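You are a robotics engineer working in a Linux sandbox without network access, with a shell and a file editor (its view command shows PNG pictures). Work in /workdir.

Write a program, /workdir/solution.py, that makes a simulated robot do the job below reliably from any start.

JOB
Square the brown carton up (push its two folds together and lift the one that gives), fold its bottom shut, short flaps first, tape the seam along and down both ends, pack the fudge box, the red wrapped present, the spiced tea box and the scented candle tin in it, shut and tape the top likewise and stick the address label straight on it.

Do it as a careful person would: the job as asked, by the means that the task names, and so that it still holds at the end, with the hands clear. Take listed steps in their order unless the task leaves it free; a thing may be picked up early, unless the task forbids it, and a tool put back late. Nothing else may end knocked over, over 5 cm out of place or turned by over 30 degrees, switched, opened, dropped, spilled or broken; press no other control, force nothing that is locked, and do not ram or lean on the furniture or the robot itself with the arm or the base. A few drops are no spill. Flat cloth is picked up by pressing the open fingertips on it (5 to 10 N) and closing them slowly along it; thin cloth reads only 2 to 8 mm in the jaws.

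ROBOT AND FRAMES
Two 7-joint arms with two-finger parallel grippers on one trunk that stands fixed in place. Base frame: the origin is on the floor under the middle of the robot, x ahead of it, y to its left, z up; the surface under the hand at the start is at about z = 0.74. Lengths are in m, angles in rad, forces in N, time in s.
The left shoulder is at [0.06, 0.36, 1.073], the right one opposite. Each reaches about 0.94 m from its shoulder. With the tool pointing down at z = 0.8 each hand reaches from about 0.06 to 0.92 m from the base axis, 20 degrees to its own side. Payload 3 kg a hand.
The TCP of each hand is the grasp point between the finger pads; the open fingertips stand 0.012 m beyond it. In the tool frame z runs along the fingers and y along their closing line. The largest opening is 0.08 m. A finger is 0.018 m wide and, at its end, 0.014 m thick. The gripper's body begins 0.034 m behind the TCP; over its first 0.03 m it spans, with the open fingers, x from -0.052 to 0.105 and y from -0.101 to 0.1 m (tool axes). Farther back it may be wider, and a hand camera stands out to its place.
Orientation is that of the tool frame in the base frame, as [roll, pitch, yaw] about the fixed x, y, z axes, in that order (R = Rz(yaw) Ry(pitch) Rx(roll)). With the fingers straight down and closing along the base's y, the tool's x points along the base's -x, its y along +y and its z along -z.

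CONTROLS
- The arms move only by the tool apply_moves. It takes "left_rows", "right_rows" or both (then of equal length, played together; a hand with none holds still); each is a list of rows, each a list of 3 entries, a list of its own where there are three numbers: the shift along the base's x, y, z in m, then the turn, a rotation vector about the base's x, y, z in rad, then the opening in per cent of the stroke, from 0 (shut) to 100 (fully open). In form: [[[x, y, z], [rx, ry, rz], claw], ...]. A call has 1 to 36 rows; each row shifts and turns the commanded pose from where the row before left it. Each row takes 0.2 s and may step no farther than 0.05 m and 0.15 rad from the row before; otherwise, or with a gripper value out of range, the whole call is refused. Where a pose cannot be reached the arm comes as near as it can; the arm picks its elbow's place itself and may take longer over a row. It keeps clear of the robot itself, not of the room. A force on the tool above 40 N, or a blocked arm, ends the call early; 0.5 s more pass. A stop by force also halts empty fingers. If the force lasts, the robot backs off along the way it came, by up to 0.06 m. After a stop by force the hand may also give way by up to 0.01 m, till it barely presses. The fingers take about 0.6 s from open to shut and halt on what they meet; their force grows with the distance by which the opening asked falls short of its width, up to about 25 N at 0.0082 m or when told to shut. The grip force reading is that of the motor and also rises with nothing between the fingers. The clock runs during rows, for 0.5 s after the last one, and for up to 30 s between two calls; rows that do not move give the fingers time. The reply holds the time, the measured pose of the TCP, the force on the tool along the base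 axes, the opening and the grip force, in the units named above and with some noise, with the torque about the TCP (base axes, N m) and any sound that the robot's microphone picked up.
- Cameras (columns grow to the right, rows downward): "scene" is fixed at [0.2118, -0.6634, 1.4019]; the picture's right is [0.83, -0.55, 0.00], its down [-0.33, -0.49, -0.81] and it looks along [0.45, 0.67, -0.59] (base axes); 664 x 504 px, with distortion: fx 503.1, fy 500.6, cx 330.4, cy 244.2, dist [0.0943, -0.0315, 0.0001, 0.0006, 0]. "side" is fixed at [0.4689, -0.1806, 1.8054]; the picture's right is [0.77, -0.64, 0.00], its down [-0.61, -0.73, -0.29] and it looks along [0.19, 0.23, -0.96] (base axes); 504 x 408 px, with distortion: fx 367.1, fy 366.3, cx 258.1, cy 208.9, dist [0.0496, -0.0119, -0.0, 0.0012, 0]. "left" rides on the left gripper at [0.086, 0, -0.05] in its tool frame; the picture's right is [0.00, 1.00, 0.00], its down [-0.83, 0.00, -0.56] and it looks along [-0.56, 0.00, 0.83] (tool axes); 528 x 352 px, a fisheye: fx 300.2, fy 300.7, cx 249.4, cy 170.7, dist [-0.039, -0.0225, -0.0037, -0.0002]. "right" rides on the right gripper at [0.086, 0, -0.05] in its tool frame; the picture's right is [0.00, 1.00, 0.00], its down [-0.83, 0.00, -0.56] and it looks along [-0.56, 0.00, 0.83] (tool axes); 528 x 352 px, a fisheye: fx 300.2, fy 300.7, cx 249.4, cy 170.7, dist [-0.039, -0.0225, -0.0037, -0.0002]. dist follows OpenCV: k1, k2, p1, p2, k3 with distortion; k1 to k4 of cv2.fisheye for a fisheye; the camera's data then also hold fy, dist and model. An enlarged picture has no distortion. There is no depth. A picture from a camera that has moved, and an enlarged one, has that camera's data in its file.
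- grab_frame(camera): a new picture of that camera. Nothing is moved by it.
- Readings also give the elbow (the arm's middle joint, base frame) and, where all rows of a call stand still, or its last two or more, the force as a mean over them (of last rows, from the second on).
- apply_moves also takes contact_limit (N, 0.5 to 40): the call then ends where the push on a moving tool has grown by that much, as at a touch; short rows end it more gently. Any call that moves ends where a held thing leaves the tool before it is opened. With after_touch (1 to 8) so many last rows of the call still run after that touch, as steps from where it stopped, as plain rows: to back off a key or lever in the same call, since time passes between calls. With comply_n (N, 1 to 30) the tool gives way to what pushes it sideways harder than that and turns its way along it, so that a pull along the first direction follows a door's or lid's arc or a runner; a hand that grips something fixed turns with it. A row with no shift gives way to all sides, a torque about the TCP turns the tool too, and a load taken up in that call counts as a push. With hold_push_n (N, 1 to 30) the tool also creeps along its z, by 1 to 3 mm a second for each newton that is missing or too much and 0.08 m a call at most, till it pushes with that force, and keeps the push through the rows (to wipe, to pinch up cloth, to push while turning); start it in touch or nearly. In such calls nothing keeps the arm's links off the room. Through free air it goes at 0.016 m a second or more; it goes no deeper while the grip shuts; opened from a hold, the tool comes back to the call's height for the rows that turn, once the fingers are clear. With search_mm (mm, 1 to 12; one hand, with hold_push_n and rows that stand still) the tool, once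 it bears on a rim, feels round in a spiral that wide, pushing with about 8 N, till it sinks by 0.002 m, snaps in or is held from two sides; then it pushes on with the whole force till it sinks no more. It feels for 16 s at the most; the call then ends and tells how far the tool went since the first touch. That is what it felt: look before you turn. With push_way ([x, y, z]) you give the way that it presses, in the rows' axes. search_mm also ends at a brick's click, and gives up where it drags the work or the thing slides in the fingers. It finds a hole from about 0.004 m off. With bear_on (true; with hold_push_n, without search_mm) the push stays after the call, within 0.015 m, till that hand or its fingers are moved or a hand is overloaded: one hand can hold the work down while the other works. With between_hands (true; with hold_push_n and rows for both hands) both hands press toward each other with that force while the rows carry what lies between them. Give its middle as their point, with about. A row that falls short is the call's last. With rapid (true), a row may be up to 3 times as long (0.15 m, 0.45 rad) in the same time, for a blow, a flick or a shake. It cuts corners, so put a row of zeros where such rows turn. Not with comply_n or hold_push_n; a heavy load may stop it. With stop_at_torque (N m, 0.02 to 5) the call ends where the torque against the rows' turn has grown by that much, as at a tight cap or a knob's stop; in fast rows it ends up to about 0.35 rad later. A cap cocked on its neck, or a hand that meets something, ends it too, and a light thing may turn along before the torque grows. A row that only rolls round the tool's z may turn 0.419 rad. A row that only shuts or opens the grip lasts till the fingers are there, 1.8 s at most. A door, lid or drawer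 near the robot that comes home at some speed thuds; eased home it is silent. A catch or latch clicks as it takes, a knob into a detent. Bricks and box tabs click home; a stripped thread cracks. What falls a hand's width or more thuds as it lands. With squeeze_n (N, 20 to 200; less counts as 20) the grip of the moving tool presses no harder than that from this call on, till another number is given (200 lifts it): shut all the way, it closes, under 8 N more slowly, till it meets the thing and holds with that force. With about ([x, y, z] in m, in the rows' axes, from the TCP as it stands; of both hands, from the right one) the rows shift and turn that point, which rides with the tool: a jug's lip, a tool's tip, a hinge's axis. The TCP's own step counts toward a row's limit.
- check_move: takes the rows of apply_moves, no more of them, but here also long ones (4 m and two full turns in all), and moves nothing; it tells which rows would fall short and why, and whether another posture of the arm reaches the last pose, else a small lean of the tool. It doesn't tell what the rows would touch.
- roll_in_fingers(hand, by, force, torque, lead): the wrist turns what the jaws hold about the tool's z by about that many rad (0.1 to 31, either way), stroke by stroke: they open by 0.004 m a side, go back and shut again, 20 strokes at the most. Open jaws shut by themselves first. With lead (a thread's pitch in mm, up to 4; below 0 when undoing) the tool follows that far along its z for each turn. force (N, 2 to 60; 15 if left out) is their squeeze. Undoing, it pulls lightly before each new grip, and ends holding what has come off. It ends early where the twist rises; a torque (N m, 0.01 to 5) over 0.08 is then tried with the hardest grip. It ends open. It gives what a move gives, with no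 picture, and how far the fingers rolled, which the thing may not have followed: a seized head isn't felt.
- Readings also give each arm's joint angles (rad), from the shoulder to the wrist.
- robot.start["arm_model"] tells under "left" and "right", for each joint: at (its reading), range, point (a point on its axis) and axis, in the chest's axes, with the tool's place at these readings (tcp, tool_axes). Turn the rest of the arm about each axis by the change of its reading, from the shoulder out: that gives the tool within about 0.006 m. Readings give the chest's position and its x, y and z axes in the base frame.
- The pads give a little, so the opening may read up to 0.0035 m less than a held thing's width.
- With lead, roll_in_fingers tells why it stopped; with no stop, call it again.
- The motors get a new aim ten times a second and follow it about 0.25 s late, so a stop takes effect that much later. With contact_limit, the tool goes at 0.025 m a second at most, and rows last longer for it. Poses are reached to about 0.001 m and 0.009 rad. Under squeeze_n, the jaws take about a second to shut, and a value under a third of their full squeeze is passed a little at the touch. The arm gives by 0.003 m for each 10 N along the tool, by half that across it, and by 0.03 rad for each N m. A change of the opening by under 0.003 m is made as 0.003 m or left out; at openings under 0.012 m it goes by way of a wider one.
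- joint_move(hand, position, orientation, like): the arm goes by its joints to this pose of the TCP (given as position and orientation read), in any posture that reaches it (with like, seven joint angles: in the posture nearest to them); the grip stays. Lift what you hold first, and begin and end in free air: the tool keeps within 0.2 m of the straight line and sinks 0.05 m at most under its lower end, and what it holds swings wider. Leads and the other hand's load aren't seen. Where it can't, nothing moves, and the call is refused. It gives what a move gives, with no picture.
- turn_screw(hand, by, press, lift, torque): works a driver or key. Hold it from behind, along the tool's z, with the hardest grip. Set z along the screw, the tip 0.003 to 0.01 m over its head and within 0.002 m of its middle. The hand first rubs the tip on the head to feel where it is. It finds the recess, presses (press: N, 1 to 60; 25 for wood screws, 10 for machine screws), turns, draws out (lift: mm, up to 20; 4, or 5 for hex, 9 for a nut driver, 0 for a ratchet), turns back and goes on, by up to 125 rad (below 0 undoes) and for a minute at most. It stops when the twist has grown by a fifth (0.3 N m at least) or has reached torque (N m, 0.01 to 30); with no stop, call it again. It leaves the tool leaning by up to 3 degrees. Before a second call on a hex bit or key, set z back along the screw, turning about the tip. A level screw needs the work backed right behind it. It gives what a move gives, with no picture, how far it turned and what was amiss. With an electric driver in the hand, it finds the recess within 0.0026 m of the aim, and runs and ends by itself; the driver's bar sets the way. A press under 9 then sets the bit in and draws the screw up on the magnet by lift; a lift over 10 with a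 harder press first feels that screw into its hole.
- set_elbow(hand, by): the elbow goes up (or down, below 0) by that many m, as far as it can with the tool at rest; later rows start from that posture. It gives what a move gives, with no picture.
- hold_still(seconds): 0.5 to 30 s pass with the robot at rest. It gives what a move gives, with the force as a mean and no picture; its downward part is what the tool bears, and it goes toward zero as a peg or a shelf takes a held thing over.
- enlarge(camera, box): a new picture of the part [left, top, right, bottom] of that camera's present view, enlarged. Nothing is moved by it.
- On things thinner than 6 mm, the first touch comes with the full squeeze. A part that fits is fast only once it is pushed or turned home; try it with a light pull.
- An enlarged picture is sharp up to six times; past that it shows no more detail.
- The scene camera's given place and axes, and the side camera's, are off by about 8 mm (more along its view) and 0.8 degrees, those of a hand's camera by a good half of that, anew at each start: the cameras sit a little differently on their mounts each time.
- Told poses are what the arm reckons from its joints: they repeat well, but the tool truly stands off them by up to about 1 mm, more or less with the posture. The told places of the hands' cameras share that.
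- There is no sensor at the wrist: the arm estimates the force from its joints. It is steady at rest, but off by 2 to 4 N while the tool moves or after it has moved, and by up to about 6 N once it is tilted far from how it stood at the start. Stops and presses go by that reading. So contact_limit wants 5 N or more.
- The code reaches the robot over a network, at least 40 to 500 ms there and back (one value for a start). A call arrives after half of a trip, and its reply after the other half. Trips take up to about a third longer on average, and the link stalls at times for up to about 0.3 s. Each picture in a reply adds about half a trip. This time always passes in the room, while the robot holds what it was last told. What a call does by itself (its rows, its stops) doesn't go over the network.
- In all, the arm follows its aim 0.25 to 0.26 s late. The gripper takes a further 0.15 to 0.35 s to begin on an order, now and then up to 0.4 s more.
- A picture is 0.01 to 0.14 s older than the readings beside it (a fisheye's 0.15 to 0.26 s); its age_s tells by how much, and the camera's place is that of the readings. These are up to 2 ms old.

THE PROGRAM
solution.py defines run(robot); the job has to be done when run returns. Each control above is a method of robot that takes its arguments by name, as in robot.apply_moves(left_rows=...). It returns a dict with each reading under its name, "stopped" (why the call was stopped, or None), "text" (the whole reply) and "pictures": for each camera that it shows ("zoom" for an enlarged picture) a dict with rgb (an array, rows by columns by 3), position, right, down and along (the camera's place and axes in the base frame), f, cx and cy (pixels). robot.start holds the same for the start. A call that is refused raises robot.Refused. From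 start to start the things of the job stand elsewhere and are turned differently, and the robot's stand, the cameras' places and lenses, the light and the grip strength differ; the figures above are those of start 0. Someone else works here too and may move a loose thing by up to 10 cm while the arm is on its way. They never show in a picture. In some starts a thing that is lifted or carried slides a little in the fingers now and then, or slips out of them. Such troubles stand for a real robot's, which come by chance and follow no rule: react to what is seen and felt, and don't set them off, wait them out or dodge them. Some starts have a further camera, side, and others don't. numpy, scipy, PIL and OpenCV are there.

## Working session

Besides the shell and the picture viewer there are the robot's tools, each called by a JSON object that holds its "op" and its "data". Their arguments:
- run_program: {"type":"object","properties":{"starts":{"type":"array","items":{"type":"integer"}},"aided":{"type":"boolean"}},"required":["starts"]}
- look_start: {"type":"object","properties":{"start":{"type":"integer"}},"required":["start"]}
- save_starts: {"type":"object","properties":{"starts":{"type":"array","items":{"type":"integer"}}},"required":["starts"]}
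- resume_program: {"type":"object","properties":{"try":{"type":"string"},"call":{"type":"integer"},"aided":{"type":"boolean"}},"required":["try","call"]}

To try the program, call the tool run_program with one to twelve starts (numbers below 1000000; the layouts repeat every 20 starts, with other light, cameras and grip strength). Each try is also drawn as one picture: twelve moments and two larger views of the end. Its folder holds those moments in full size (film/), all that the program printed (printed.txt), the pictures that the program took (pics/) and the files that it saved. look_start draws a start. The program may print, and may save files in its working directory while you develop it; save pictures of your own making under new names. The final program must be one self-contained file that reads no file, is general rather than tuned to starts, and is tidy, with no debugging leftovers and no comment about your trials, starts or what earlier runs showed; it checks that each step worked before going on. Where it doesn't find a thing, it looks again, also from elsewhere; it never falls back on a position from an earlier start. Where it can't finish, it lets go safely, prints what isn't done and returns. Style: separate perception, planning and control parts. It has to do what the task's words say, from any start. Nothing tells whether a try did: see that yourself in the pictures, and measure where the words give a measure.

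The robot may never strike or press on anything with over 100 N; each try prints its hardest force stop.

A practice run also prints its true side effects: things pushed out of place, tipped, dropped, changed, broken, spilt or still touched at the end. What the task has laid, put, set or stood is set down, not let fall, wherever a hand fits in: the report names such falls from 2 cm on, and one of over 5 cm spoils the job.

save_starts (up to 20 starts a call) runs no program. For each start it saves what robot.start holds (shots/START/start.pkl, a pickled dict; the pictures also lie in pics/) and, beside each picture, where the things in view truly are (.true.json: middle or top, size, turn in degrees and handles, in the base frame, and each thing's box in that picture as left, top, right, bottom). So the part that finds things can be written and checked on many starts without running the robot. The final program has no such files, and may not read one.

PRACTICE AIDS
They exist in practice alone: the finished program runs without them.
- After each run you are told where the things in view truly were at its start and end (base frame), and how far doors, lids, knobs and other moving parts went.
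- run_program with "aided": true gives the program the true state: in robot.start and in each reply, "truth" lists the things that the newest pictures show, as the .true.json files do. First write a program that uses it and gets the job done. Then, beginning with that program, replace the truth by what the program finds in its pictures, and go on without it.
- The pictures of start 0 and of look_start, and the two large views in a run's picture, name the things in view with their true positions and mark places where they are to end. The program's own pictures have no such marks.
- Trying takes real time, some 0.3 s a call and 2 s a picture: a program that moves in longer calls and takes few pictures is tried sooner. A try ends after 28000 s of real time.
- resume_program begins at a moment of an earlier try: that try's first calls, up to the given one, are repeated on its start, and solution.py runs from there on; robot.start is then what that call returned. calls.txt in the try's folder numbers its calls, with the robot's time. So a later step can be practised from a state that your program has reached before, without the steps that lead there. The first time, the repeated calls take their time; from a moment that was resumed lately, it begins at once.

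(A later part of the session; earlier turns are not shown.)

```bash
cd /workdir && ls && ls src dev tools && cat src/10_base.py src/30_plan.py
```

```text
__pycache__
dev
pics
runs
shots
solution.py
src
start0
tools
view
dev:
e1.py
e10.py
e11.py
e12.py
e13.py
e14.py
e15.py
e16.py
e17.py
e18.py
e19.py
e2.py
e20.py
e21.py
e22.py
e23.py
e24.py
e25.py
e26.py
e27.py
e28.py
e29.py
e3.py
e30.py
e31.py
e32.py
e4.py
e5.py
e6.py
e7.py
e8.py
e9.py
lib0.py
t1.py

src:
10_base.py
30_plan.py
40_control.py
50_job.py
80_truth.py
90_dev.py

tools:
b.sh
dry.py
g.sh
ik.py
l.sh
last.sh
mk.sh
mont.py
rect.py
s.sh
show.sh
"""Sets up a flat carton, tapes its bottom, packs it, tapes its top and labels it.

Parts: geometry and dimensions, perception (pictures to poses), planning (poses to
hand paths), control (paths to robot calls) and the job, which checks every step.
Lengths are in metres and angles in degrees unless they are named otherwise.
"""
from collections import namedtuple

import cv2
import numpy as np
from scipy import ndimage
from scipy.optimize import least_squares
from scipy.spatial.transform import Rotation

# ======================================================================== geometry

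X, Y, Z = np.eye(3)
HANDS = ('left', 'right')
SIDE = {'left': 1, 'right': -1}

Pose = namedtuple('Pose', 'p R grip', defaults=(None, None, None))


def unit(v):
    v = np.asarray(v, float)
    return v / np.linalg.norm(v)


def sin(deg):
    return np.sin(np.radians(deg))


def cos(deg):
    return np.cos(np.radians(deg))


def heading(deg):
    return np.array([cos(deg), sin(deg), 0.0])


def wrap(angle, period=360, about=0):
    return (angle - about + period / 2) % period - period / 2 + about


def rot(axis, deg):
    return Rotation.from_rotvec(unit(axis) * np.radians(deg)).as_matrix()


def rotvec(R):
    return Rotation.from_matrix(R).as_rotvec()


def tool_axes(fingers, camera_side):
    """The tool frame with its z along `fingers` and its x towards `camera_side`."""
    z = unit(fingers)
    x = unit(camera_side - np.dot(camera_side, z) * z)
    return np.column_stack([x, np.cross(z, x), z])


def shifted(pose, by):
    return pose._replace(p=pose.p + by)


DOWN = tool_axes(-Z, -X)

# ====================================================================== dimensions

TABLE = 0.74
TIP = 0.012                                # fingertips beyond the TCP
STROKE = 0.08
CAMERA_AT = np.array([0.086, 0, -0.05])    # hand camera in the tool frame
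CAMERA_TILT = 34.3

HALF_LONG, HALF_SHORT = 0.1118, 0.0768     # carton middle to the middle of its walls
WALL, FLAP, BOARD = 0.101, 0.075, 0.0035
SHORT_DROP = 0.004                         # the short flaps hinge lower than the long ones
RIM_ON_FLAPS = TABLE + FLAP + WALL + 0.0005
RIM_ON_BOTTOM = TABLE + WALL + 0.0015

GUN_HEIGHT = 0.769                         # mid-plane of the lying tape gun
GUN_GRIP = np.array([-0.041, -0.017, 0])   # in the gun's frame
GUN_ROLLER = np.array([0.141, -0.050, 0])
HANDLE_WIDTH = 0.022

LABEL_SIZE = (0.114, 0.076)
LABEL_HEIGHT = 0.815
MAT_TOP = TABLE + 0.006

Item = namedtuple('Item', 'name length width height round')
FUDGE = Item('fudge box', 0.075, 0.044, 0.030, False)
PRESENT = Item('red wrapped present', 0.070, 0.046, 0.034, False)
TEA = Item('spiced tea box', 0.066, 0.046, 0.038, False)
CANDLE = Item('scented candle tin', 0.052, 0.052, 0.037, True)
ITEMS = (FUDGE, PRESENT, TEA, CANDLE)


class Place:
    """A point with a level heading: u points along the heading and v to its left."""

    def __init__(self, p, yaw):
        self.p, self.yaw = np.asarray(p, float), float(yaw)
        self.u, self.v = heading(yaw), heading(yaw + 90)

    def at(self, along=0.0, across=0.0, up=0.0):
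        return self.p + along * self.u + across * self.v + up * Z

    def local(self, point):
        d = np.asarray(point) - self.p
        return np.stack([d @ self.u, d @ self.v, d @ Z], -1)


class Carton(Place):
    """A standing carton: p is the middle of its upper rim and u runs along the seam.

    The upper flaps are 'near', 'far' (short) and 'left', 'right' (long). A flap's angle
    is 0 upright, 90 shut and below 0 when it is spread outwards."""

    def __init__(self, p, yaw, shear=0.0, flaps=None):
        super().__init__(p, yaw)
        self.shear, self.flaps = shear, flaps or {}

    def hinge(self, flap):
        """The middle of a flap's hinge and the level direction into the carton."""
        side, ahead = HALF_SHORT * heading(self.yaw + 90 + self.shear), heading(self.yaw + self.shear)
        return {'left': (self.p + side, -self.v),
                'right': (self.p - side, self.v),
                'near': (self.at(-HALF_LONG, 0, -SHORT_DROP), ahead),
                'far': (self.at(HALF_LONG, 0, -SHORT_DROP), -ahead)}[flap]

    def squared(self, share=1.0):
        """The same carton with that share of its shear taken out."""
        return Carton(self.p, self.yaw + 0.3 * share * self.shear, (1 - share) * self.shear, self.flaps)

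# ======================================================================== planning

FLAT_PLACE = Place((0.57, -0.105, TABLE), 0)    # clear of the mat and the tape gun
WORK_PLACE = Place((0.61, -0.09, TABLE), -15)
TRAVEL_HEIGHT = 1.08


def look_pose(target, distance, bearing, tilt=26):
    """A hand whose camera sees `target` above the fingers, looking along `bearing`."""
    sight = sin(tilt) * heading(bearing) - cos(tilt) * Z
    R = rot(Z, bearing) @ rot(Y, 26 - tilt) @ DOWN
    return Pose(np.asarray(target) - distance * sight - R @ CAMERA_AT, R, 100)


def carton_looks(middle, distance=0.36):
    return {hand: look_pose(middle, distance, -65 * SIDE[hand], 34) for hand in HANDS}


def park_pose(hand):
    return Pose(np.array([0.5, -0.04 + 0.36 * SIDE[hand], TRAVEL_HEIGHT]), rot(Z, -45 * SIDE[hand]) @ DOWN)


def drag_poses(flat, lift=0.0):
    """Both hands' fingertips pressed on the flat carton, whose folds run along u."""
    return {hand: Pose(flat.at(0, 0.01 + 0.11 * SIDE[hand], 0.0192 + lift),
                       tool_axes(-Z, SIDE[hand] * flat.v), 70) for hand in HANDS}


# opening angle, rise of the left fold, squeeze, lean of the left and of the right hand
SQUARING = ((0, 0, .012, -10, 2), (1, 1, .012, -10, 2), (2, 2, .012, -10, 2), (4, 4, .012, -10, 2),
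            (8, 8, .012, -10, 2), (15, 12, .008, -5, 2), (25, 15, .003, 0, 5), (40, 16, 0, 10, 10),
            (60, 24, 0, 20, 20), (75, 30, 0, 35, 30), (90, 34, 0, 45, 35))
FOLD_HOLD = 0.012    # the folds are held this far from their middle, towards the bottom flaps


def fold_poses(flat, opened, rise, squeeze, left_lean, right_lean):
    """The fingers' sides against the two folds while the carton rocks on the crease between them."""
    crease = flat.at(-FOLD_HOLD, -0.035)
    fall = opened - rise
    contact = {'left': crease + (0.22 * cos(rise) + 0.001 - squeeze) * flat.v + (0.0055 + 0.22 * sin(rise)) * Z,
               'right': crease - (0.15 * cos(fall) - squeeze) * flat.v + (0.005 + 0.15 * sin(fall)) * Z}
    poses = {}
    for hand, lean, depth in (('left', left_lean, 0.006), ('right', right_lean, 0.0045)):
        R = rot(flat.u, -SIDE[hand] * lean) @ tool_axes(-Z, SIDE[hand] * flat.v)
        poses[hand] = Pose(contact[hand] - R @ [-0.009, 0, TIP - depth], R, 48)
    return poses


def upending(flat):
    """Hand poses that lift the opened carton and stand it on its top flaps, and its middle then."""
    held = fold_poses(flat, *SQUARING[-1])
    axis = flat.at(-FOLD_HOLD, -0.006, 0.129)
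    standing = TABLE + FLAP + WALL / 2 + FOLD_HOLD - axis[2]
    path = []
    for turn, rise in ((0, 0.045), (30, 0.055), (60, 0.05), (90, 0.035), (90, standing)):
        Q = rot(flat.v, turn)
        path.append({hand: Pose(axis + Q @ (pose.p - axis) + rise * Z - 0.008 * SIDE[hand] * flat.v, Q @ pose.R)
                     for hand, pose in held.items()})
    return path, axis


def flap_pinch(carton):
    return Pose(carton.hinge('left')[0] + 0.062 * Z, tool_axes(-Z, -carton.u), 45)


def flap_touch(carton, flap, angle, outside, lean, along=0.0, gap=0.0, grip=70):
    """Fingers that lean outwards and touch a flap near its edge, from outside or from inside."""
    hinge, inward = carton.hinge(flap)
    side = 1 if outside else -1
    reach = sin(angle) * inward + cos(angle) * Z
    face = sin(angle) * Z - cos(angle) * inward
    shaft = cos(lean) * Z - sin(lean) * inward
    out = -cos(lean) * inward - sin(lean) * Z
    if side * (angle + lean) < 0:
        tip = hinge + FLAP * reach + side * (0.0108 + gap) * out - 0.018 * shaft
    else:
        tip = hinge + (FLAP - 0.018) * reach + side * (0.0108 + gap) * face
    return Pose(tip + 0.004 * shaft + along * carton.u, tool_axes(-shaft, out), grip)


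def angles_between(start, end, step=12):
    return np.linspace(start, end, int(abs(end - start) / step) + 2)


def flap_sweep(carton, flap, start, end, outside, lean, **options):
    return [flap_touch(carton, flap, a, outside, lean, **options) for a in angles_between(start, end)]


def crease_press(carton, flap, angle):
    """Fingertips that press a short flap past shut, so that it springs back less."""
    hinge, inward = carton.hinge(flap)
    depth = 0.024
    corner = hinge + (depth + 0.002) / np.tan(np.radians(angle - 90)) * inward - depth * Z
    R = tool_axes(-cos(16) * Z + sin(16) * inward, -inward)
    return Pose(corner - R @ [0.009, 0, TIP], R, 70)


def short_flap_hold(carton):
    """The gripper's body lies across both short flaps, leaving room for the right flap."""
    return Pose(carton.at(0, 0.036, -0.040), tool_axes(-Z, carton.v), 0)


HOLD_AT = -0.082    # where along the seam the left hand holds the long flaps down


def left_flap_push(carton, angle, gap=0.0):
    """Shut fingers behind the left flap, turned so that they can open across the seam afterwards."""
    hinge, inward = carton.hinge('left')
    lean = np.interp(angle, [-60, 20], [22, 0])
    reach = sin(angle) * inward + cos(angle) * Z
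    face = sin(angle) * Z - cos(angle) * inward
    shaft = cos(lean) * Z - sin(lean) * inward
    out = -cos(lean) * inward - sin(lean) * Z
    if angle < -lean:
        tip = hinge + FLAP * reach + (0.016 + gap) * out - 0.016 * shaft
    else:
        tip = hinge + (FLAP - 0.018) * reach + 0.0058 * face + 0.010 * out
    return Pose(tip + 0.008 * shaft + HOLD_AT * carton.u, tool_axes(-shaft, -carton.u), 0)


def seam_hold(carton, lift, grip, lean=28):
    """A fingertip on each long flap, with the hand leaning out over the near end."""
    R = rot(carton.v, -lean) @ tool_axes(-Z, -carton.u)
    return Pose(carton.at(HOLD_AT - 0.009, 0, BOARD / 2 + lift) - R @ [0.009, 0, TIP], R, grip)


def top_hold(carton, along, across, lean, lift):
    """Fingertips on the shut flaps, with the hand leaning out of the tape gun's way."""
    shaft = cos(lean) * Z + sin(lean) * carton.v
    return Pose(carton.at(along, across, 0.002 + lift) + TIP * shaft, tool_axes(-shaft, carton.v), 60)


# The gun is too nose-heavy for the pads alone, so the hand leans till the handle's end lies under it.
GUN_HOLD = rot(Y, -17.5) @ DOWN


def gun_grasp(gun):
    return Pose(gun.at(*GUN_GRIP), rot(Z, gun.yaw) @ GUN_HOLD, 55)


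def gun_pose(carton, along, up, pitch, wind=0.0, across=0.0):
    """The hand that holds the gun's roller at a point of the seam's plane, nose down by `pitch`.

    The jaws give like a spring about their axis; `wind` turns the hand on, to press with that spring."""
    axes = rot(Z, carton.yaw) @ rot(Y, pitch) @ rot(X, 90)
    return Pose(carton.at(along, across, up) + axes @ (GUN_GRIP - GUN_ROLLER), rot(carton.v, wind) @ axes @ GUN_HOLD)


def gun_path(carton, marks, step):
    path = []
    for a, b in zip(np.array(marks[:-1]), np.array(marks[1:])):
        n = int(np.ceil(max(np.hypot(*(b - a)[:2]) / step, abs(b[2] - a[2]) / 4, abs(b[3] - a[3]) / 1.5, 1)))
        path += [gun_pose(carton, *(a + (b - a) * k / n)) for k in range(1, n + 1)]
    return path


# the roller's way as (along the seam, above the rim, pitch of the gun, wind)
TAPE_READY = (0.142, -0.040, 86, 0)
TAPE_START = [TAPE_READY, (0.122, -0.040, 86, 0), (0.122, -0.040, 86, 8)]
TAPE_UP = [TAPE_START[-1], (0.122, -0.015, 84, 8), (0.121, -0.002, 72, 3), (0.119, 0.007, 64, 1),
           (0.113, 0.011, 62, 0), (0.075, 0.011, 62, 0)]
TAPE_ALONG = [TAPE_UP[-1], (-0.095, 0.011, 62, 0)]
TAPE_OVER = [TAPE_ALONG[-1], (-0.136, 0.011, 62, 0), (-0.136, 0.004, 45, 0), (-0.132, -0.003, 19, 0),
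             (-0.121, -0.003, 19, 0)]
TAPE_DOWN = [TAPE_OVER[-1], (-0.119, -0.010, 19, 0), (-0.119, -0.060, 19, 0)]
TAPE_CUT = [TAPE_DOWN[-1], (-0.122, -0.060, 35, 0), (-0.1235, -0.060, 51, 0)]
TAPE_LEAVE = [TAPE_CUT[-1], (-0.145, -0.060, 58, 0), (-0.235, -0.050, 80, 0)]


def clamp_poses(carton, height, pitch, roll, gap):
    """Level hands whose fingertips face each other on the long walls, rolled about their common axis."""
    poses = {}
    for hand in HANDS:
        out = SIDE[hand] * carton.v
        R = rot(np.cross(out, Z), pitch) @ rot(carton.v, -roll) @ tool_axes(-out, Z)
        touch = np.array([*carton.p[:2], height]) + (HALF_SHORT + BOARD / 2 + gap) * out
        poses[hand] = Pose(touch + (0.004 + 0.005 * sin(pitch)) * out - 0.008 * R[:, 2], R, 80)
    return poses


# Where an item goes: the hand's place along and across the seam, its lean along the seam (to
# pass the short wall), its lean from the camera's side and how far off its middle the item is held.
Slot = namedtuple('Slot', 'along across lean tilt off_middle')
SLOTS = {FUDGE: Slot(0.057, -0.004, 20, 9, 0), PRESENT: Slot(-0.057, -0.004, -20, 9, 0),
         TEA: Slot(0, -0.006, 0, 8, 0.018), CANDLE: Slot(0, 0.042, 0, 20, 0)}
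GRASP_DEPTH = 0.001    # of the TCP below an item's top


def item_grasp(item, place):
    """`place` is the middle of the item's top; the camera looks along u."""
    slot = SLOTS[item]
    R = rot(place.v, slot.tilt) @ tool_axes(-Z, -place.u)
    return Pose(place.at(-slot.off_middle, 0, -GRASP_DEPTH), R, 100 * (item.width + 0.026) / STROKE)


def item_release(item, carton):
    slot = SLOTS[item]
    R = rot(carton.v, -slot.lean) @ rot(carton.u, slot.tilt) @ tool_axes(-Z, carton.v)
    hang = (item.height - GRASP_DEPTH) * cos(slot.lean) + item.width / 2 * abs(sin(slot.lean))
    height = max(TABLE + 0.009 + hang, 0.793 if slot.lean else 0)
    return Pose(np.array([*carton.at(slot.along, slot.across)[:2], height]), R)


LABEL_BITE = 0.010    # how far in from its end the label is pinched


def label_hand(place, along, up, pitch, grip=None):
    """Fingertips at a point over the label's middle line, closing across the label's face."""
    fingers = cos(pitch) * place.u - sin(pitch) * Z
    return Pose(place.at(along, 0, up) - TIP * fingers, tool_axes(fingers, place.v), grip)


def label_press(place, along, lift, lean, grip):
    shaft = cos(lean) * Z + sin(lean) * place.u
    return Pose(place.at(along, 0, lift + 0.009 * abs(sin(lean))) + TIP * shaft,
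                tool_axes(-shaft, place.u if lean > 0 else -place.u), grip)


def label_place(carton):
    return Place(carton.at(0, 0.035, BOARD / 2), carton.yaw)
```

```bash
cd /workdir && cat src/40_control.py src/50_job.py
```

```text
# ========================================================================= control


class Trouble(Exception):
    """A step did not work."""


def swing_and_twist(hand, R):
    """Splits a hand's orientation into its lean and its turn, within the wrist's range."""
    axis = np.cross(-Z, R[:, 2])
    lean = np.arctan2(np.linalg.norm(axis), -R[2, 2])
    swing = axis * lean / max(np.linalg.norm(axis), 1e-9)
    x = Rotation.from_rotvec(-swing).apply(R[:, 0])
    return swing, wrap(np.degrees(np.arctan2(-x[1], -x[0])), about=-70 * SIDE[hand])


class Arms:
    """Plays paths of absolute hand poses and keeps the newest readings."""

    def __init__(self, robot):
        self.robot = robot
        self.reading = dict(robot.start)
        self.aim = {hand: self.measured(hand)._replace(grip=min(100, 100 * self.opening(hand) / STROKE))
                    for hand in HANDS}
        self.heard = ''

    def measured(self, hand):
        R = Rotation.from_euler('xyz', self.reading[hand + '_orientation']).as_matrix()
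        return Pose(np.array(self.reading[hand + '_position'], float), R)

    def opening(self, hand):
        return self.reading[hand + '_opening']

    def force(self, hand):
        return np.array(self.reading[hand + '_force'], float)

    def adopt_measured(self, hand):
        self.aim[hand] = self.measured(hand)._replace(grip=self.aim[hand].grip)

    def move(self, left=None, right=None, step=0.04, turn=0.13, wait=0, may_stop=False, **options):
        """Takes a pose or a list of poses for each hand; parts of a pose that are None stay as they are.

        Returns whether the whole path was played; raises Trouble if not, unless `may_stop`."""
        paths = {hand: [path] if isinstance(path, Pose) else list(path)
                 for hand, path in zip(HANDS, (left, right)) if path is not None}
        rows, ends = self._rows(paths, step, turn, wait)
        fell_short = False
        for first in range(0, len(next(iter(rows.values()))), 36):
            batch = {hand + '_rows': rows[hand][first:first + 36] for hand in rows}
            reply = self.robot.apply_moves(**batch, **options)
            self.reading.update(reply)
            self.heard += ''.join(line for line in reply['text'].splitlines() if 'heard' in line)
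            if reply['stopped']:
                for hand in rows:
                    self.aim[hand] = self.measured(hand)._replace(grip=batch[hand + '_rows'][-1][2])
                if may_stop:
                    return False
                raise Trouble('a move was stopped: %s' % reply['stopped'])
            fell_short |= 'out of reach' in reply['text']
        self.aim.update(ends)
        if fell_short:
            missed = max(np.linalg.norm(self.measured(hand).p - ends[hand].p) for hand in ends)
            for hand in ends:
                self.adopt_measured(hand)
            if missed > 0.012:
                raise Trouble('a pose was out of reach')
        return True

    def _rows(self, paths, step, turn, wait):
        rows = {hand: [] for hand in paths}
        at = {hand: self.aim[hand] for hand in paths}
        for i in range(max(map(len, paths.values()))):
            legs = {}
            for hand, path in paths.items():
                goal = Pose(*(old if new is None else new for old, new in zip(at[hand], path[min(i, len(path) - 1)])))
                legs[hand] = goal.p - at[hand].p, rotvec(goal.R @ at[hand].R.T), float(goal.grip)
                at[hand] = goal
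            n = max(1, *(int(np.ceil(max(np.linalg.norm(shift) / step, np.linalg.norm(spin) / turn) - 1e-6))
                         for shift, spin, _ in legs.values()))
            for hand, (shift, spin, grip) in legs.items():
                rows[hand] += [[(shift / n).tolist(), (spin / n).tolist(), grip]] * n
        for hand in paths:
            rows[hand] += [[[0, 0, 0], [0, 0, 0], float(at[hand].grip)]] * wait
        return rows, at

    def move_both(self, path, **options):
        """Plays a list of {hand: pose}."""
        return self.move(**{hand: [poses[hand] for poses in path] for hand in HANDS}, **options)

    def shift(self, by, hands=HANDS, **options):
        return self.move(**{hand: shifted(self.aim[hand], by) for hand in hands}, **options)

    def grip(self, hand, opening, **options):
        self.move(**{hand: Pose(grip=opening)}, wait=2, **options)

    def bear_down(self, hand, force, rows=8):
        """Presses down with `force`, which lasts till that hand is moved."""
        self.move(**{hand: Pose()}, wait=rows, hold_push_n=force, bear_on=True, push_way=[0, 0, -1])
        self.adopt_measured(hand)

    def travel(self, left=None, right=None, height=TRAVEL_HEIGHT, wait=0, **options):
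        """Through free air: up to `height`, across with the wrist turning its feasible way, and down."""
        goals = {hand: goal for hand, goal in zip(HANDS, (left, right)) if goal is not None}
        paths = {}
        for hand, goal in goals.items():
            start = self.aim[hand]
            a, b = (np.array([*pose.p[:2], max(pose.p[2], height)]) for pose in (start, goal))
            (swing_a, twist_a), (swing_b, twist_b) = (swing_and_twist(hand, pose.R) for pose in (start, goal))
            paths[hand] = [Pose(a)]
            for t in (0.25, 0.5, 0.75, 1):
                lean = Rotation.from_rotvec(swing_a + t * (swing_b - swing_a)).as_matrix()
                paths[hand].append(Pose(a + t * (b - a), lean @ rot(Z, twist_a + t * (twist_b - twist_a)) @ DOWN,
                                        goal.grip))
            paths[hand].append(goal)
        self.move(**paths, step=0.048, turn=0.145, wait=wait, **options)
        self.true_up(*goals)

    def true_up(self, *hands):
        """In free air: takes out what presses and stops have left between the aim and the real pose."""
        goals = {}
        for hand in hands:
            aim, real = self.aim[hand], self.measured(hand)
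            if np.linalg.norm(aim.p - real.p) > 0.0018 or np.linalg.norm(rotvec(aim.R @ real.R.T)) > 0.016:
                goals[hand] = aim
                self.adopt_measured(hand)
        if goals:
            self.move(**goals)

    def picture(self, hand):
        return self.robot.grab_frame(camera=hand)['pictures'][hand]

# ============================================================================= job

GENTLE, FIRM = 20, 200    # squeeze of the jaws in N


class Job:
    def __init__(self, robot):
        self.arms = Arms(robot)
        self.eyes = Eyes(self.arms)
        self.carton = None

    def look(self, **poses):
        self.arms.travel(**poses, wait=1)
        return [self.eyes.view(hand) for hand in poses]

    # ------------------------------------------------------------------ setting up

    def find_flat(self, near):
        views = self.look(**carton_looks(near.p, 0.42))
        return self.eyes.flat_carton(views, near)

    def lay_out(self):
        flat = self.find_flat(Place((0.63, -0.14, TABLE), 0))
        arms = self.arms
        arms.travel(**drag_poses(flat, 0.02), height=0.9)
        arms.move(**drag_poses(flat), step=0.008, wait=1)
        way = [Place(flat.p + t * (FLAT_PLACE.p - flat.p), flat.yaw + t * (FLAT_PLACE.yaw - flat.yaw))
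               for t in np.linspace(0.2, 1, 5)]
        arms.move_both([drag_poses(place) for place in way], step=0.012, turn=0.06)
        self.flat = self.find_flat(FLAT_PLACE)

    def square_up(self):
        arms, flat = self.arms, self.flat
        ready = fold_poses(flat, 0, 0, -0.006, *SQUARING[0][3:])
        arms.travel(**{hand: shifted(pose, 0.02 * Z) for hand, pose in ready.items()}, height=0.9)
        arms.move(**{hand: shifted(pose, 0.004 * Z) for hand, pose in ready.items()}, step=0.008)
        arms.move(**ready, step=0.001)
        for stages in (SQUARING[:1], SQUARING[1:3], SQUARING[3:5], SQUARING[5:]):
            arms.move_both([fold_poses(flat, *stage) for stage in stages], step=0.006, turn=0.06)
        path, middle = upending(flat)
        arms.move_both(path, step=0.01, turn=0.06)
        squeezed, loose = ({hand: shifted(pose, -inward * SIDE[hand] * flat.v) for hand, pose in path[-1].items()}
                           for inward in (0.040, -0.018))
        arms.move(**squeezed, step=0.005)
        arms.robot.hold_still(seconds=14)
        arms.move(**loose, step=0.008)
        arms.shift(0.24 * Z)
        self.carton = Carton((*middle[:2], RIM_ON_FLAPS), flat.yaw + 56)

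    def find_carton(self, state):
        views = self.look(**carton_looks(self.carton.p))
        self.carton = self.eyes.carton(views, self.carton, state)
        return self.carton

    def bring_to_work_place(self):
        arms, carton = self.arms, self.find_carton('open')
        goal = Carton((*WORK_PLACE.p[:2], carton.p[2]), WORK_PLACE.yaw)
        take, put = flap_pinch(carton), flap_pinch(goal)._replace(grip=None)
        arms.travel(left=shifted(take, 0.04 * Z), right=park_pose('right'))
        arms.move(left=take, step=0.015)
        arms.grip('left', 0, squeeze_n=GENTLE)
        arms.move(left=[shifted(take._replace(grip=None), 0.02 * Z), shifted(put, 0.02 * Z), put], step=0.015, turn=0.08)
        arms.grip('left', 45)
        self.carton = goal

    # ----------------------------------------------------------------------- flaps

    def spread(self, flaps):
        """`flaps` gives each hand one of two opposite flaps, so that their pushes cancel."""
        arms, carton = self.arms, self.carton.squared(0.5)
        inside = {hand: flap_touch(carton, flap, 0, False, 18, gap=0.008) for hand, flap in flaps.items()}
        arms.travel(**{hand: shifted(pose, 0.04 * Z) for hand, pose in inside.items()})
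        arms.move(**{hand: [inside[hand]] + flap_sweep(carton, flap, 0, -130, False, 18)
                     + flap_sweep(carton, flap, -118, -50, False, 18, gap=0.003) for hand, flap in flaps.items()})

    def fold_short_flaps(self, start):
        arms, carton = self.arms, self.carton.squared()
        flaps = {'left': 'near', 'right': 'far'}
        behind = {hand: flap_touch(carton, flap, start, True, 22, gap=0.015) for hand, flap in flaps.items()}
        arms.travel(**{hand: shifted(pose, 0.05 * Z) for hand, pose in behind.items()})
        arms.move(**{hand: [behind[hand]] + flap_sweep(carton, flap, start, 70, True, 22)
                     + [crease_press(carton, flap, 125)] for hand, flap in flaps.items()}, step=0.015, wait=1)
        arms.move(**{hand: flap_touch(carton, flap, 40, True, 22) for hand, flap in flaps.items()}, step=0.02)

    def fold_long_flaps(self):
        """Ends with the left hand holding both flaps down."""
        arms, carton = self.arms, self.carton
        hold = short_flap_hold(carton)
        push = dict(outside=True, lean=35, along=0.075, grip=0)
        behind = flap_touch(carton, 'right', -88, gap=0.015, **push)
        arms.travel(left=shifted(hold, 0.09 * Z), right=shifted(behind, 0.08 * Z))
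        arms.move(left=hold, right=behind, step=0.012)
        arms.move(right=flap_sweep(carton, 'right', -88, 50, **push))
        arms.move(left=shifted(hold, 0.10 * Z + 0.015 * carton.v), step=0.02)
        shut = shifted(flap_touch(carton, 'right', 90, **push), -0.003 * Z)
        behind = left_flap_push(carton, -88, gap=0.015)
        arms.move(left=shifted(behind, 0.10 * Z))
        arms.move(left=behind, right=flap_sweep(carton, 'right', 60, 82, **push), step=0.02)
        arms.move(right=shut, step=0.003)
        arms.move(left=[left_flap_push(carton, a) for a in angles_between(-88, 88)] + [seam_hold(carton, 0.0005, 0)])
        arms.grip('left', 90)
        arms.move(left=seam_hold(carton, -0.003, 90), step=0.005)
        arms.shift(0.06 * Z - 0.03 * carton.v, ['right'])
        arms.bear_down('left', 16)

    # ------------------------------------------------------------------------ tape

    def take_gun(self):
        arms = self.arms
        views = self.look(right=look_pose((0.62, -0.42, GUN_HEIGHT), 0.34, 0, 20))
        self.gun = self.eyes.gun(views)
        grasp = gun_grasp(self.gun)
        arms.travel(right=shifted(grasp, 0.04 * Z), height=0.9)
        arms.move(right=grasp, step=0.01)
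        arms.grip('right', 0, squeeze_n=FIRM)
        arms.shift(0.2 * Z, ['right'], step=0.02)

    def put_gun_back(self):
        arms, grasp = self.arms, gun_grasp(self.gun)._replace(grip=None)
        arms.travel(right=shifted(grasp, 0.025 * Z), height=self.carton.p[2] + 0.22)
        arms.move(right=shifted(grasp, 0.001 * Z), step=0.005)
        arms.grip('right', 60)

    def hold_top(self, along, across, lean, force):
        arms = self.arms
        arms.move(left=[shifted(arms.aim['left'], 0.025 * Z), top_hold(self.carton, along, across, lean, 0.03)])
        arms.true_up('left')
        arms.move(left=top_hold(self.carton, along, across, lean, 0.004), step=0.012)
        arms.bear_down('left', force, rows=10)

    def tape(self):
        arms, carton = self.arms, self.carton
        arms.move(right=[gun_pose(carton, 0.17, 0.03, 86, across=-0.12), gun_pose(carton, 0.155, -0.03, 86)])
        arms.move(right=gun_pose(carton, *TAPE_READY), step=0.01)
        arms.true_up('right')
        arms.move(right=gun_path(carton, TAPE_START, 0.003), wait=2)
        arms.move(right=gun_path(carton, TAPE_UP, 0.005), wait=2)
        self.hold_top(0, 0.058, 40, 16)
        arms.move(right=gun_path(carton, TAPE_ALONG, 0.008), wait=2)
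        self.hold_top(0.065, 0.005, 18, 20)
        arms.move(right=gun_path(carton, TAPE_OVER, 0.004), wait=2)
        arms.move(right=gun_path(carton, TAPE_DOWN, 0.005), wait=2)
        arms.move(right=gun_path(carton, TAPE_CUT, 0.005), wait=2)
        arms.move(right=gun_path(carton, TAPE_LEAVE, 0.008))
        arms.travel(left=park_pose('left'))

    def shut_and_tape(self, short_flaps_at):
        self.fold_short_flaps(short_flaps_at)
        self.carton = self.find_carton('folding').squared()
        self.fold_long_flaps()
        self.carton = self.eyes.carton(self.look(right=look_pose(self.carton.at(0.02), 0.3, 110, 42)), self.carton, 'held')
        self.take_gun()
        self.tape()
        self.put_gun_back()
        self.look(left=look_pose(self.carton.at(-0.11, 0, -0.03), 0.27, -50, 55),
                  right=look_pose(self.carton.at(0.11, 0, -0.03), 0.27, 115, 50))
        self.find_carton('shut')

    def close_bottom(self):
        self.find_carton('open')
        self.spread({'left': 'left', 'right': 'right'})
        self.find_carton('open')
        self.shut_and_tape(0)

    def turn_over(self):
        arms, carton = self.arms, self.carton
        low, air, high, squeeze = 0.8265, 0.94, 0.8355, -0.004
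        arms.travel(**clamp_poses(carton, low + 0.13, 12, 0, 0.04))
        arms.move(**clamp_poses(carton, low, 12, 0, 0.015))
        arms.move(**clamp_poses(carton, low, 12, 0, squeeze), step=0.005, wait=2)
        arms.move_both([clamp_poses(carton, low + 0.02, 12, 0, squeeze), clamp_poses(carton, air, 0, 0, squeeze)],
                       step=0.02, turn=0.08)
        carton = Carton((*WORK_PLACE.p[:2], carton.p[2]), WORK_PLACE.yaw)
        arms.move_both([clamp_poses(carton, air, 0, roll, squeeze) for roll in (0, 60, 120, 180)])
        arms.move(**clamp_poses(carton, high + 0.02, 14, 180, squeeze), step=0.02, turn=0.08)
        arms.move(**clamp_poses(carton, high, 14, 180, squeeze), step=0.004)
        arms.move(**clamp_poses(carton, high, 14, 180, 0.015), step=0.008)
        arms.move(**clamp_poses(carton, high + 0.15, 14, 180, 0.04))
        self.carton = Carton((*carton.p[:2], RIM_ON_BOTTOM), carton.yaw)

    # --------------------------------------------------------------------- packing

    def open_top(self):
        self.find_carton('open')
        self.spread({'left': 'left', 'right': 'right'})
        self.spread({'left': 'near', 'right': 'far'})
        self.find_carton('spread')

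    def pack(self, item):
        arms = self.arms
        views = self.look(left=look_pose((0.58, 0.25, MAT_TOP + 0.03), 0.28, 0), right=park_pose('right'))
        place = self.eyes.item(views[:1], item)
        arms.travel(left=shifted(item_grasp(item, place), 0.07 * Z), height=0.9, wait=1)
        place = self.eyes.item([self.eyes.view('left')], item, place)
        grasp = item_grasp(item, place)
        arms.move(left=[shifted(grasp, 0.03 * Z), grasp], step=0.012)
        arms.grip('left', 0, squeeze_n=GENTLE)
        release = item_release(item, self.carton)
        above = shifted(release, 0.13 * Z)
        arms.shift(0.04 * Z, ['left'], step=0.015)
        arms.travel(left=above, height=above.p[2], wait=1)
        self.eyes.view('left')
        arms.move(left=shifted(release, 0.06 * Z), step=0.025)
        arms.move(left=release, step=0.008)
        arms.grip('left', 100 * (item.width + 0.008) / STROKE)
        arms.move(left=[shifted(release, 0.02 * Z), above], step=0.02, wait=1)
        self.eyes.view('left')

    def close_top(self):
        self.find_carton('spread')
        self.shut_and_tape(-88)

    # ----------------------------------------------------------------------- label

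    def stick_label(self):
        arms = self.arms
        views = self.look(left=look_pose((0.75, 0.21, LABEL_HEIGHT), 0.22, 0), right=park_pose('right'))
        label = self.eyes.label(views[:1])
        end = -LABEL_SIZE[0] / 2
        arms.travel(left=label_hand(label, end - 0.03, 0.02, 35, 40), height=0.95, wait=1)
        self.eyes.view('left')
        arms.move(left=[label_hand(label, end - 0.02, 0, 35), label_hand(label, end + LABEL_BITE, 0, 35)], step=0.01)
        arms.grip('left', 0, squeeze_n=FIRM)
        arms.move(left=[label_hand(label, end + 0.004, 0.015, 35), label_hand(label, end - 0.02, 0.05, 35)], step=0.006)
        place = label_place(self.carton)
        arms.travel(left=label_hand(place, -0.025, 0.11, 35), height=0.96, wait=1)
        self.eyes.view('left')
        arms.move(left=[label_hand(place, *mark) for mark in
                        ((-0.021, 0.08, 35), (-0.029, 0.06, 35), (-0.042, 0.035, 40), (-0.044, 0.022, 42))], step=0.005)
        arms.travel(right=shifted(label_press(place, 0.04, 0.06, 22, 0), 0.03 * place.u), height=1.0)
        arms.move(right=[label_press(place, 0.04, 0.01, 22, 0), label_press(place, 0.04, -0.0035, 22, 0)], step=0.008)
        arms.grip('left', 12)
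        arms.move(left=[label_hand(place, -0.058, 0.020, 42), label_hand(place, -0.07, 0.022, 42)], step=0.003)
        arms.move(left=label_hand(place, -0.11, 0.07, 42))
        arms.travel(left=park_pose('left'))
        arms.shift(0.03 * Z, ['right'])
        arms.travel(right=park_pose('right'))
        path = []
        for along in np.linspace(0.046, -0.046, 5):
            path += [label_press(place, along, lift, 0, 45) for lift in (0.008, -0.003, -0.003, 0.008)]
        arms.travel(left=path[0], height=0.95)
        arms.move(left=path, step=0.008)
        self.find_carton('shut')

    def steps(self):
        return [('lay the carton out', self.lay_out), ('square the carton up', self.square_up),
                ('carry', self.bring_to_work_place),
                ('shut and tape the bottom', self.close_bottom), ('turn the carton over', self.turn_over),
                ('open the top', self.open_top),
                *(('pack the ' + item.name, lambda item=item: self.pack(item)) for item in ITEMS),
                ('shut and tape the top', self.close_top), ('stick the label on', self.stick_label)]
```

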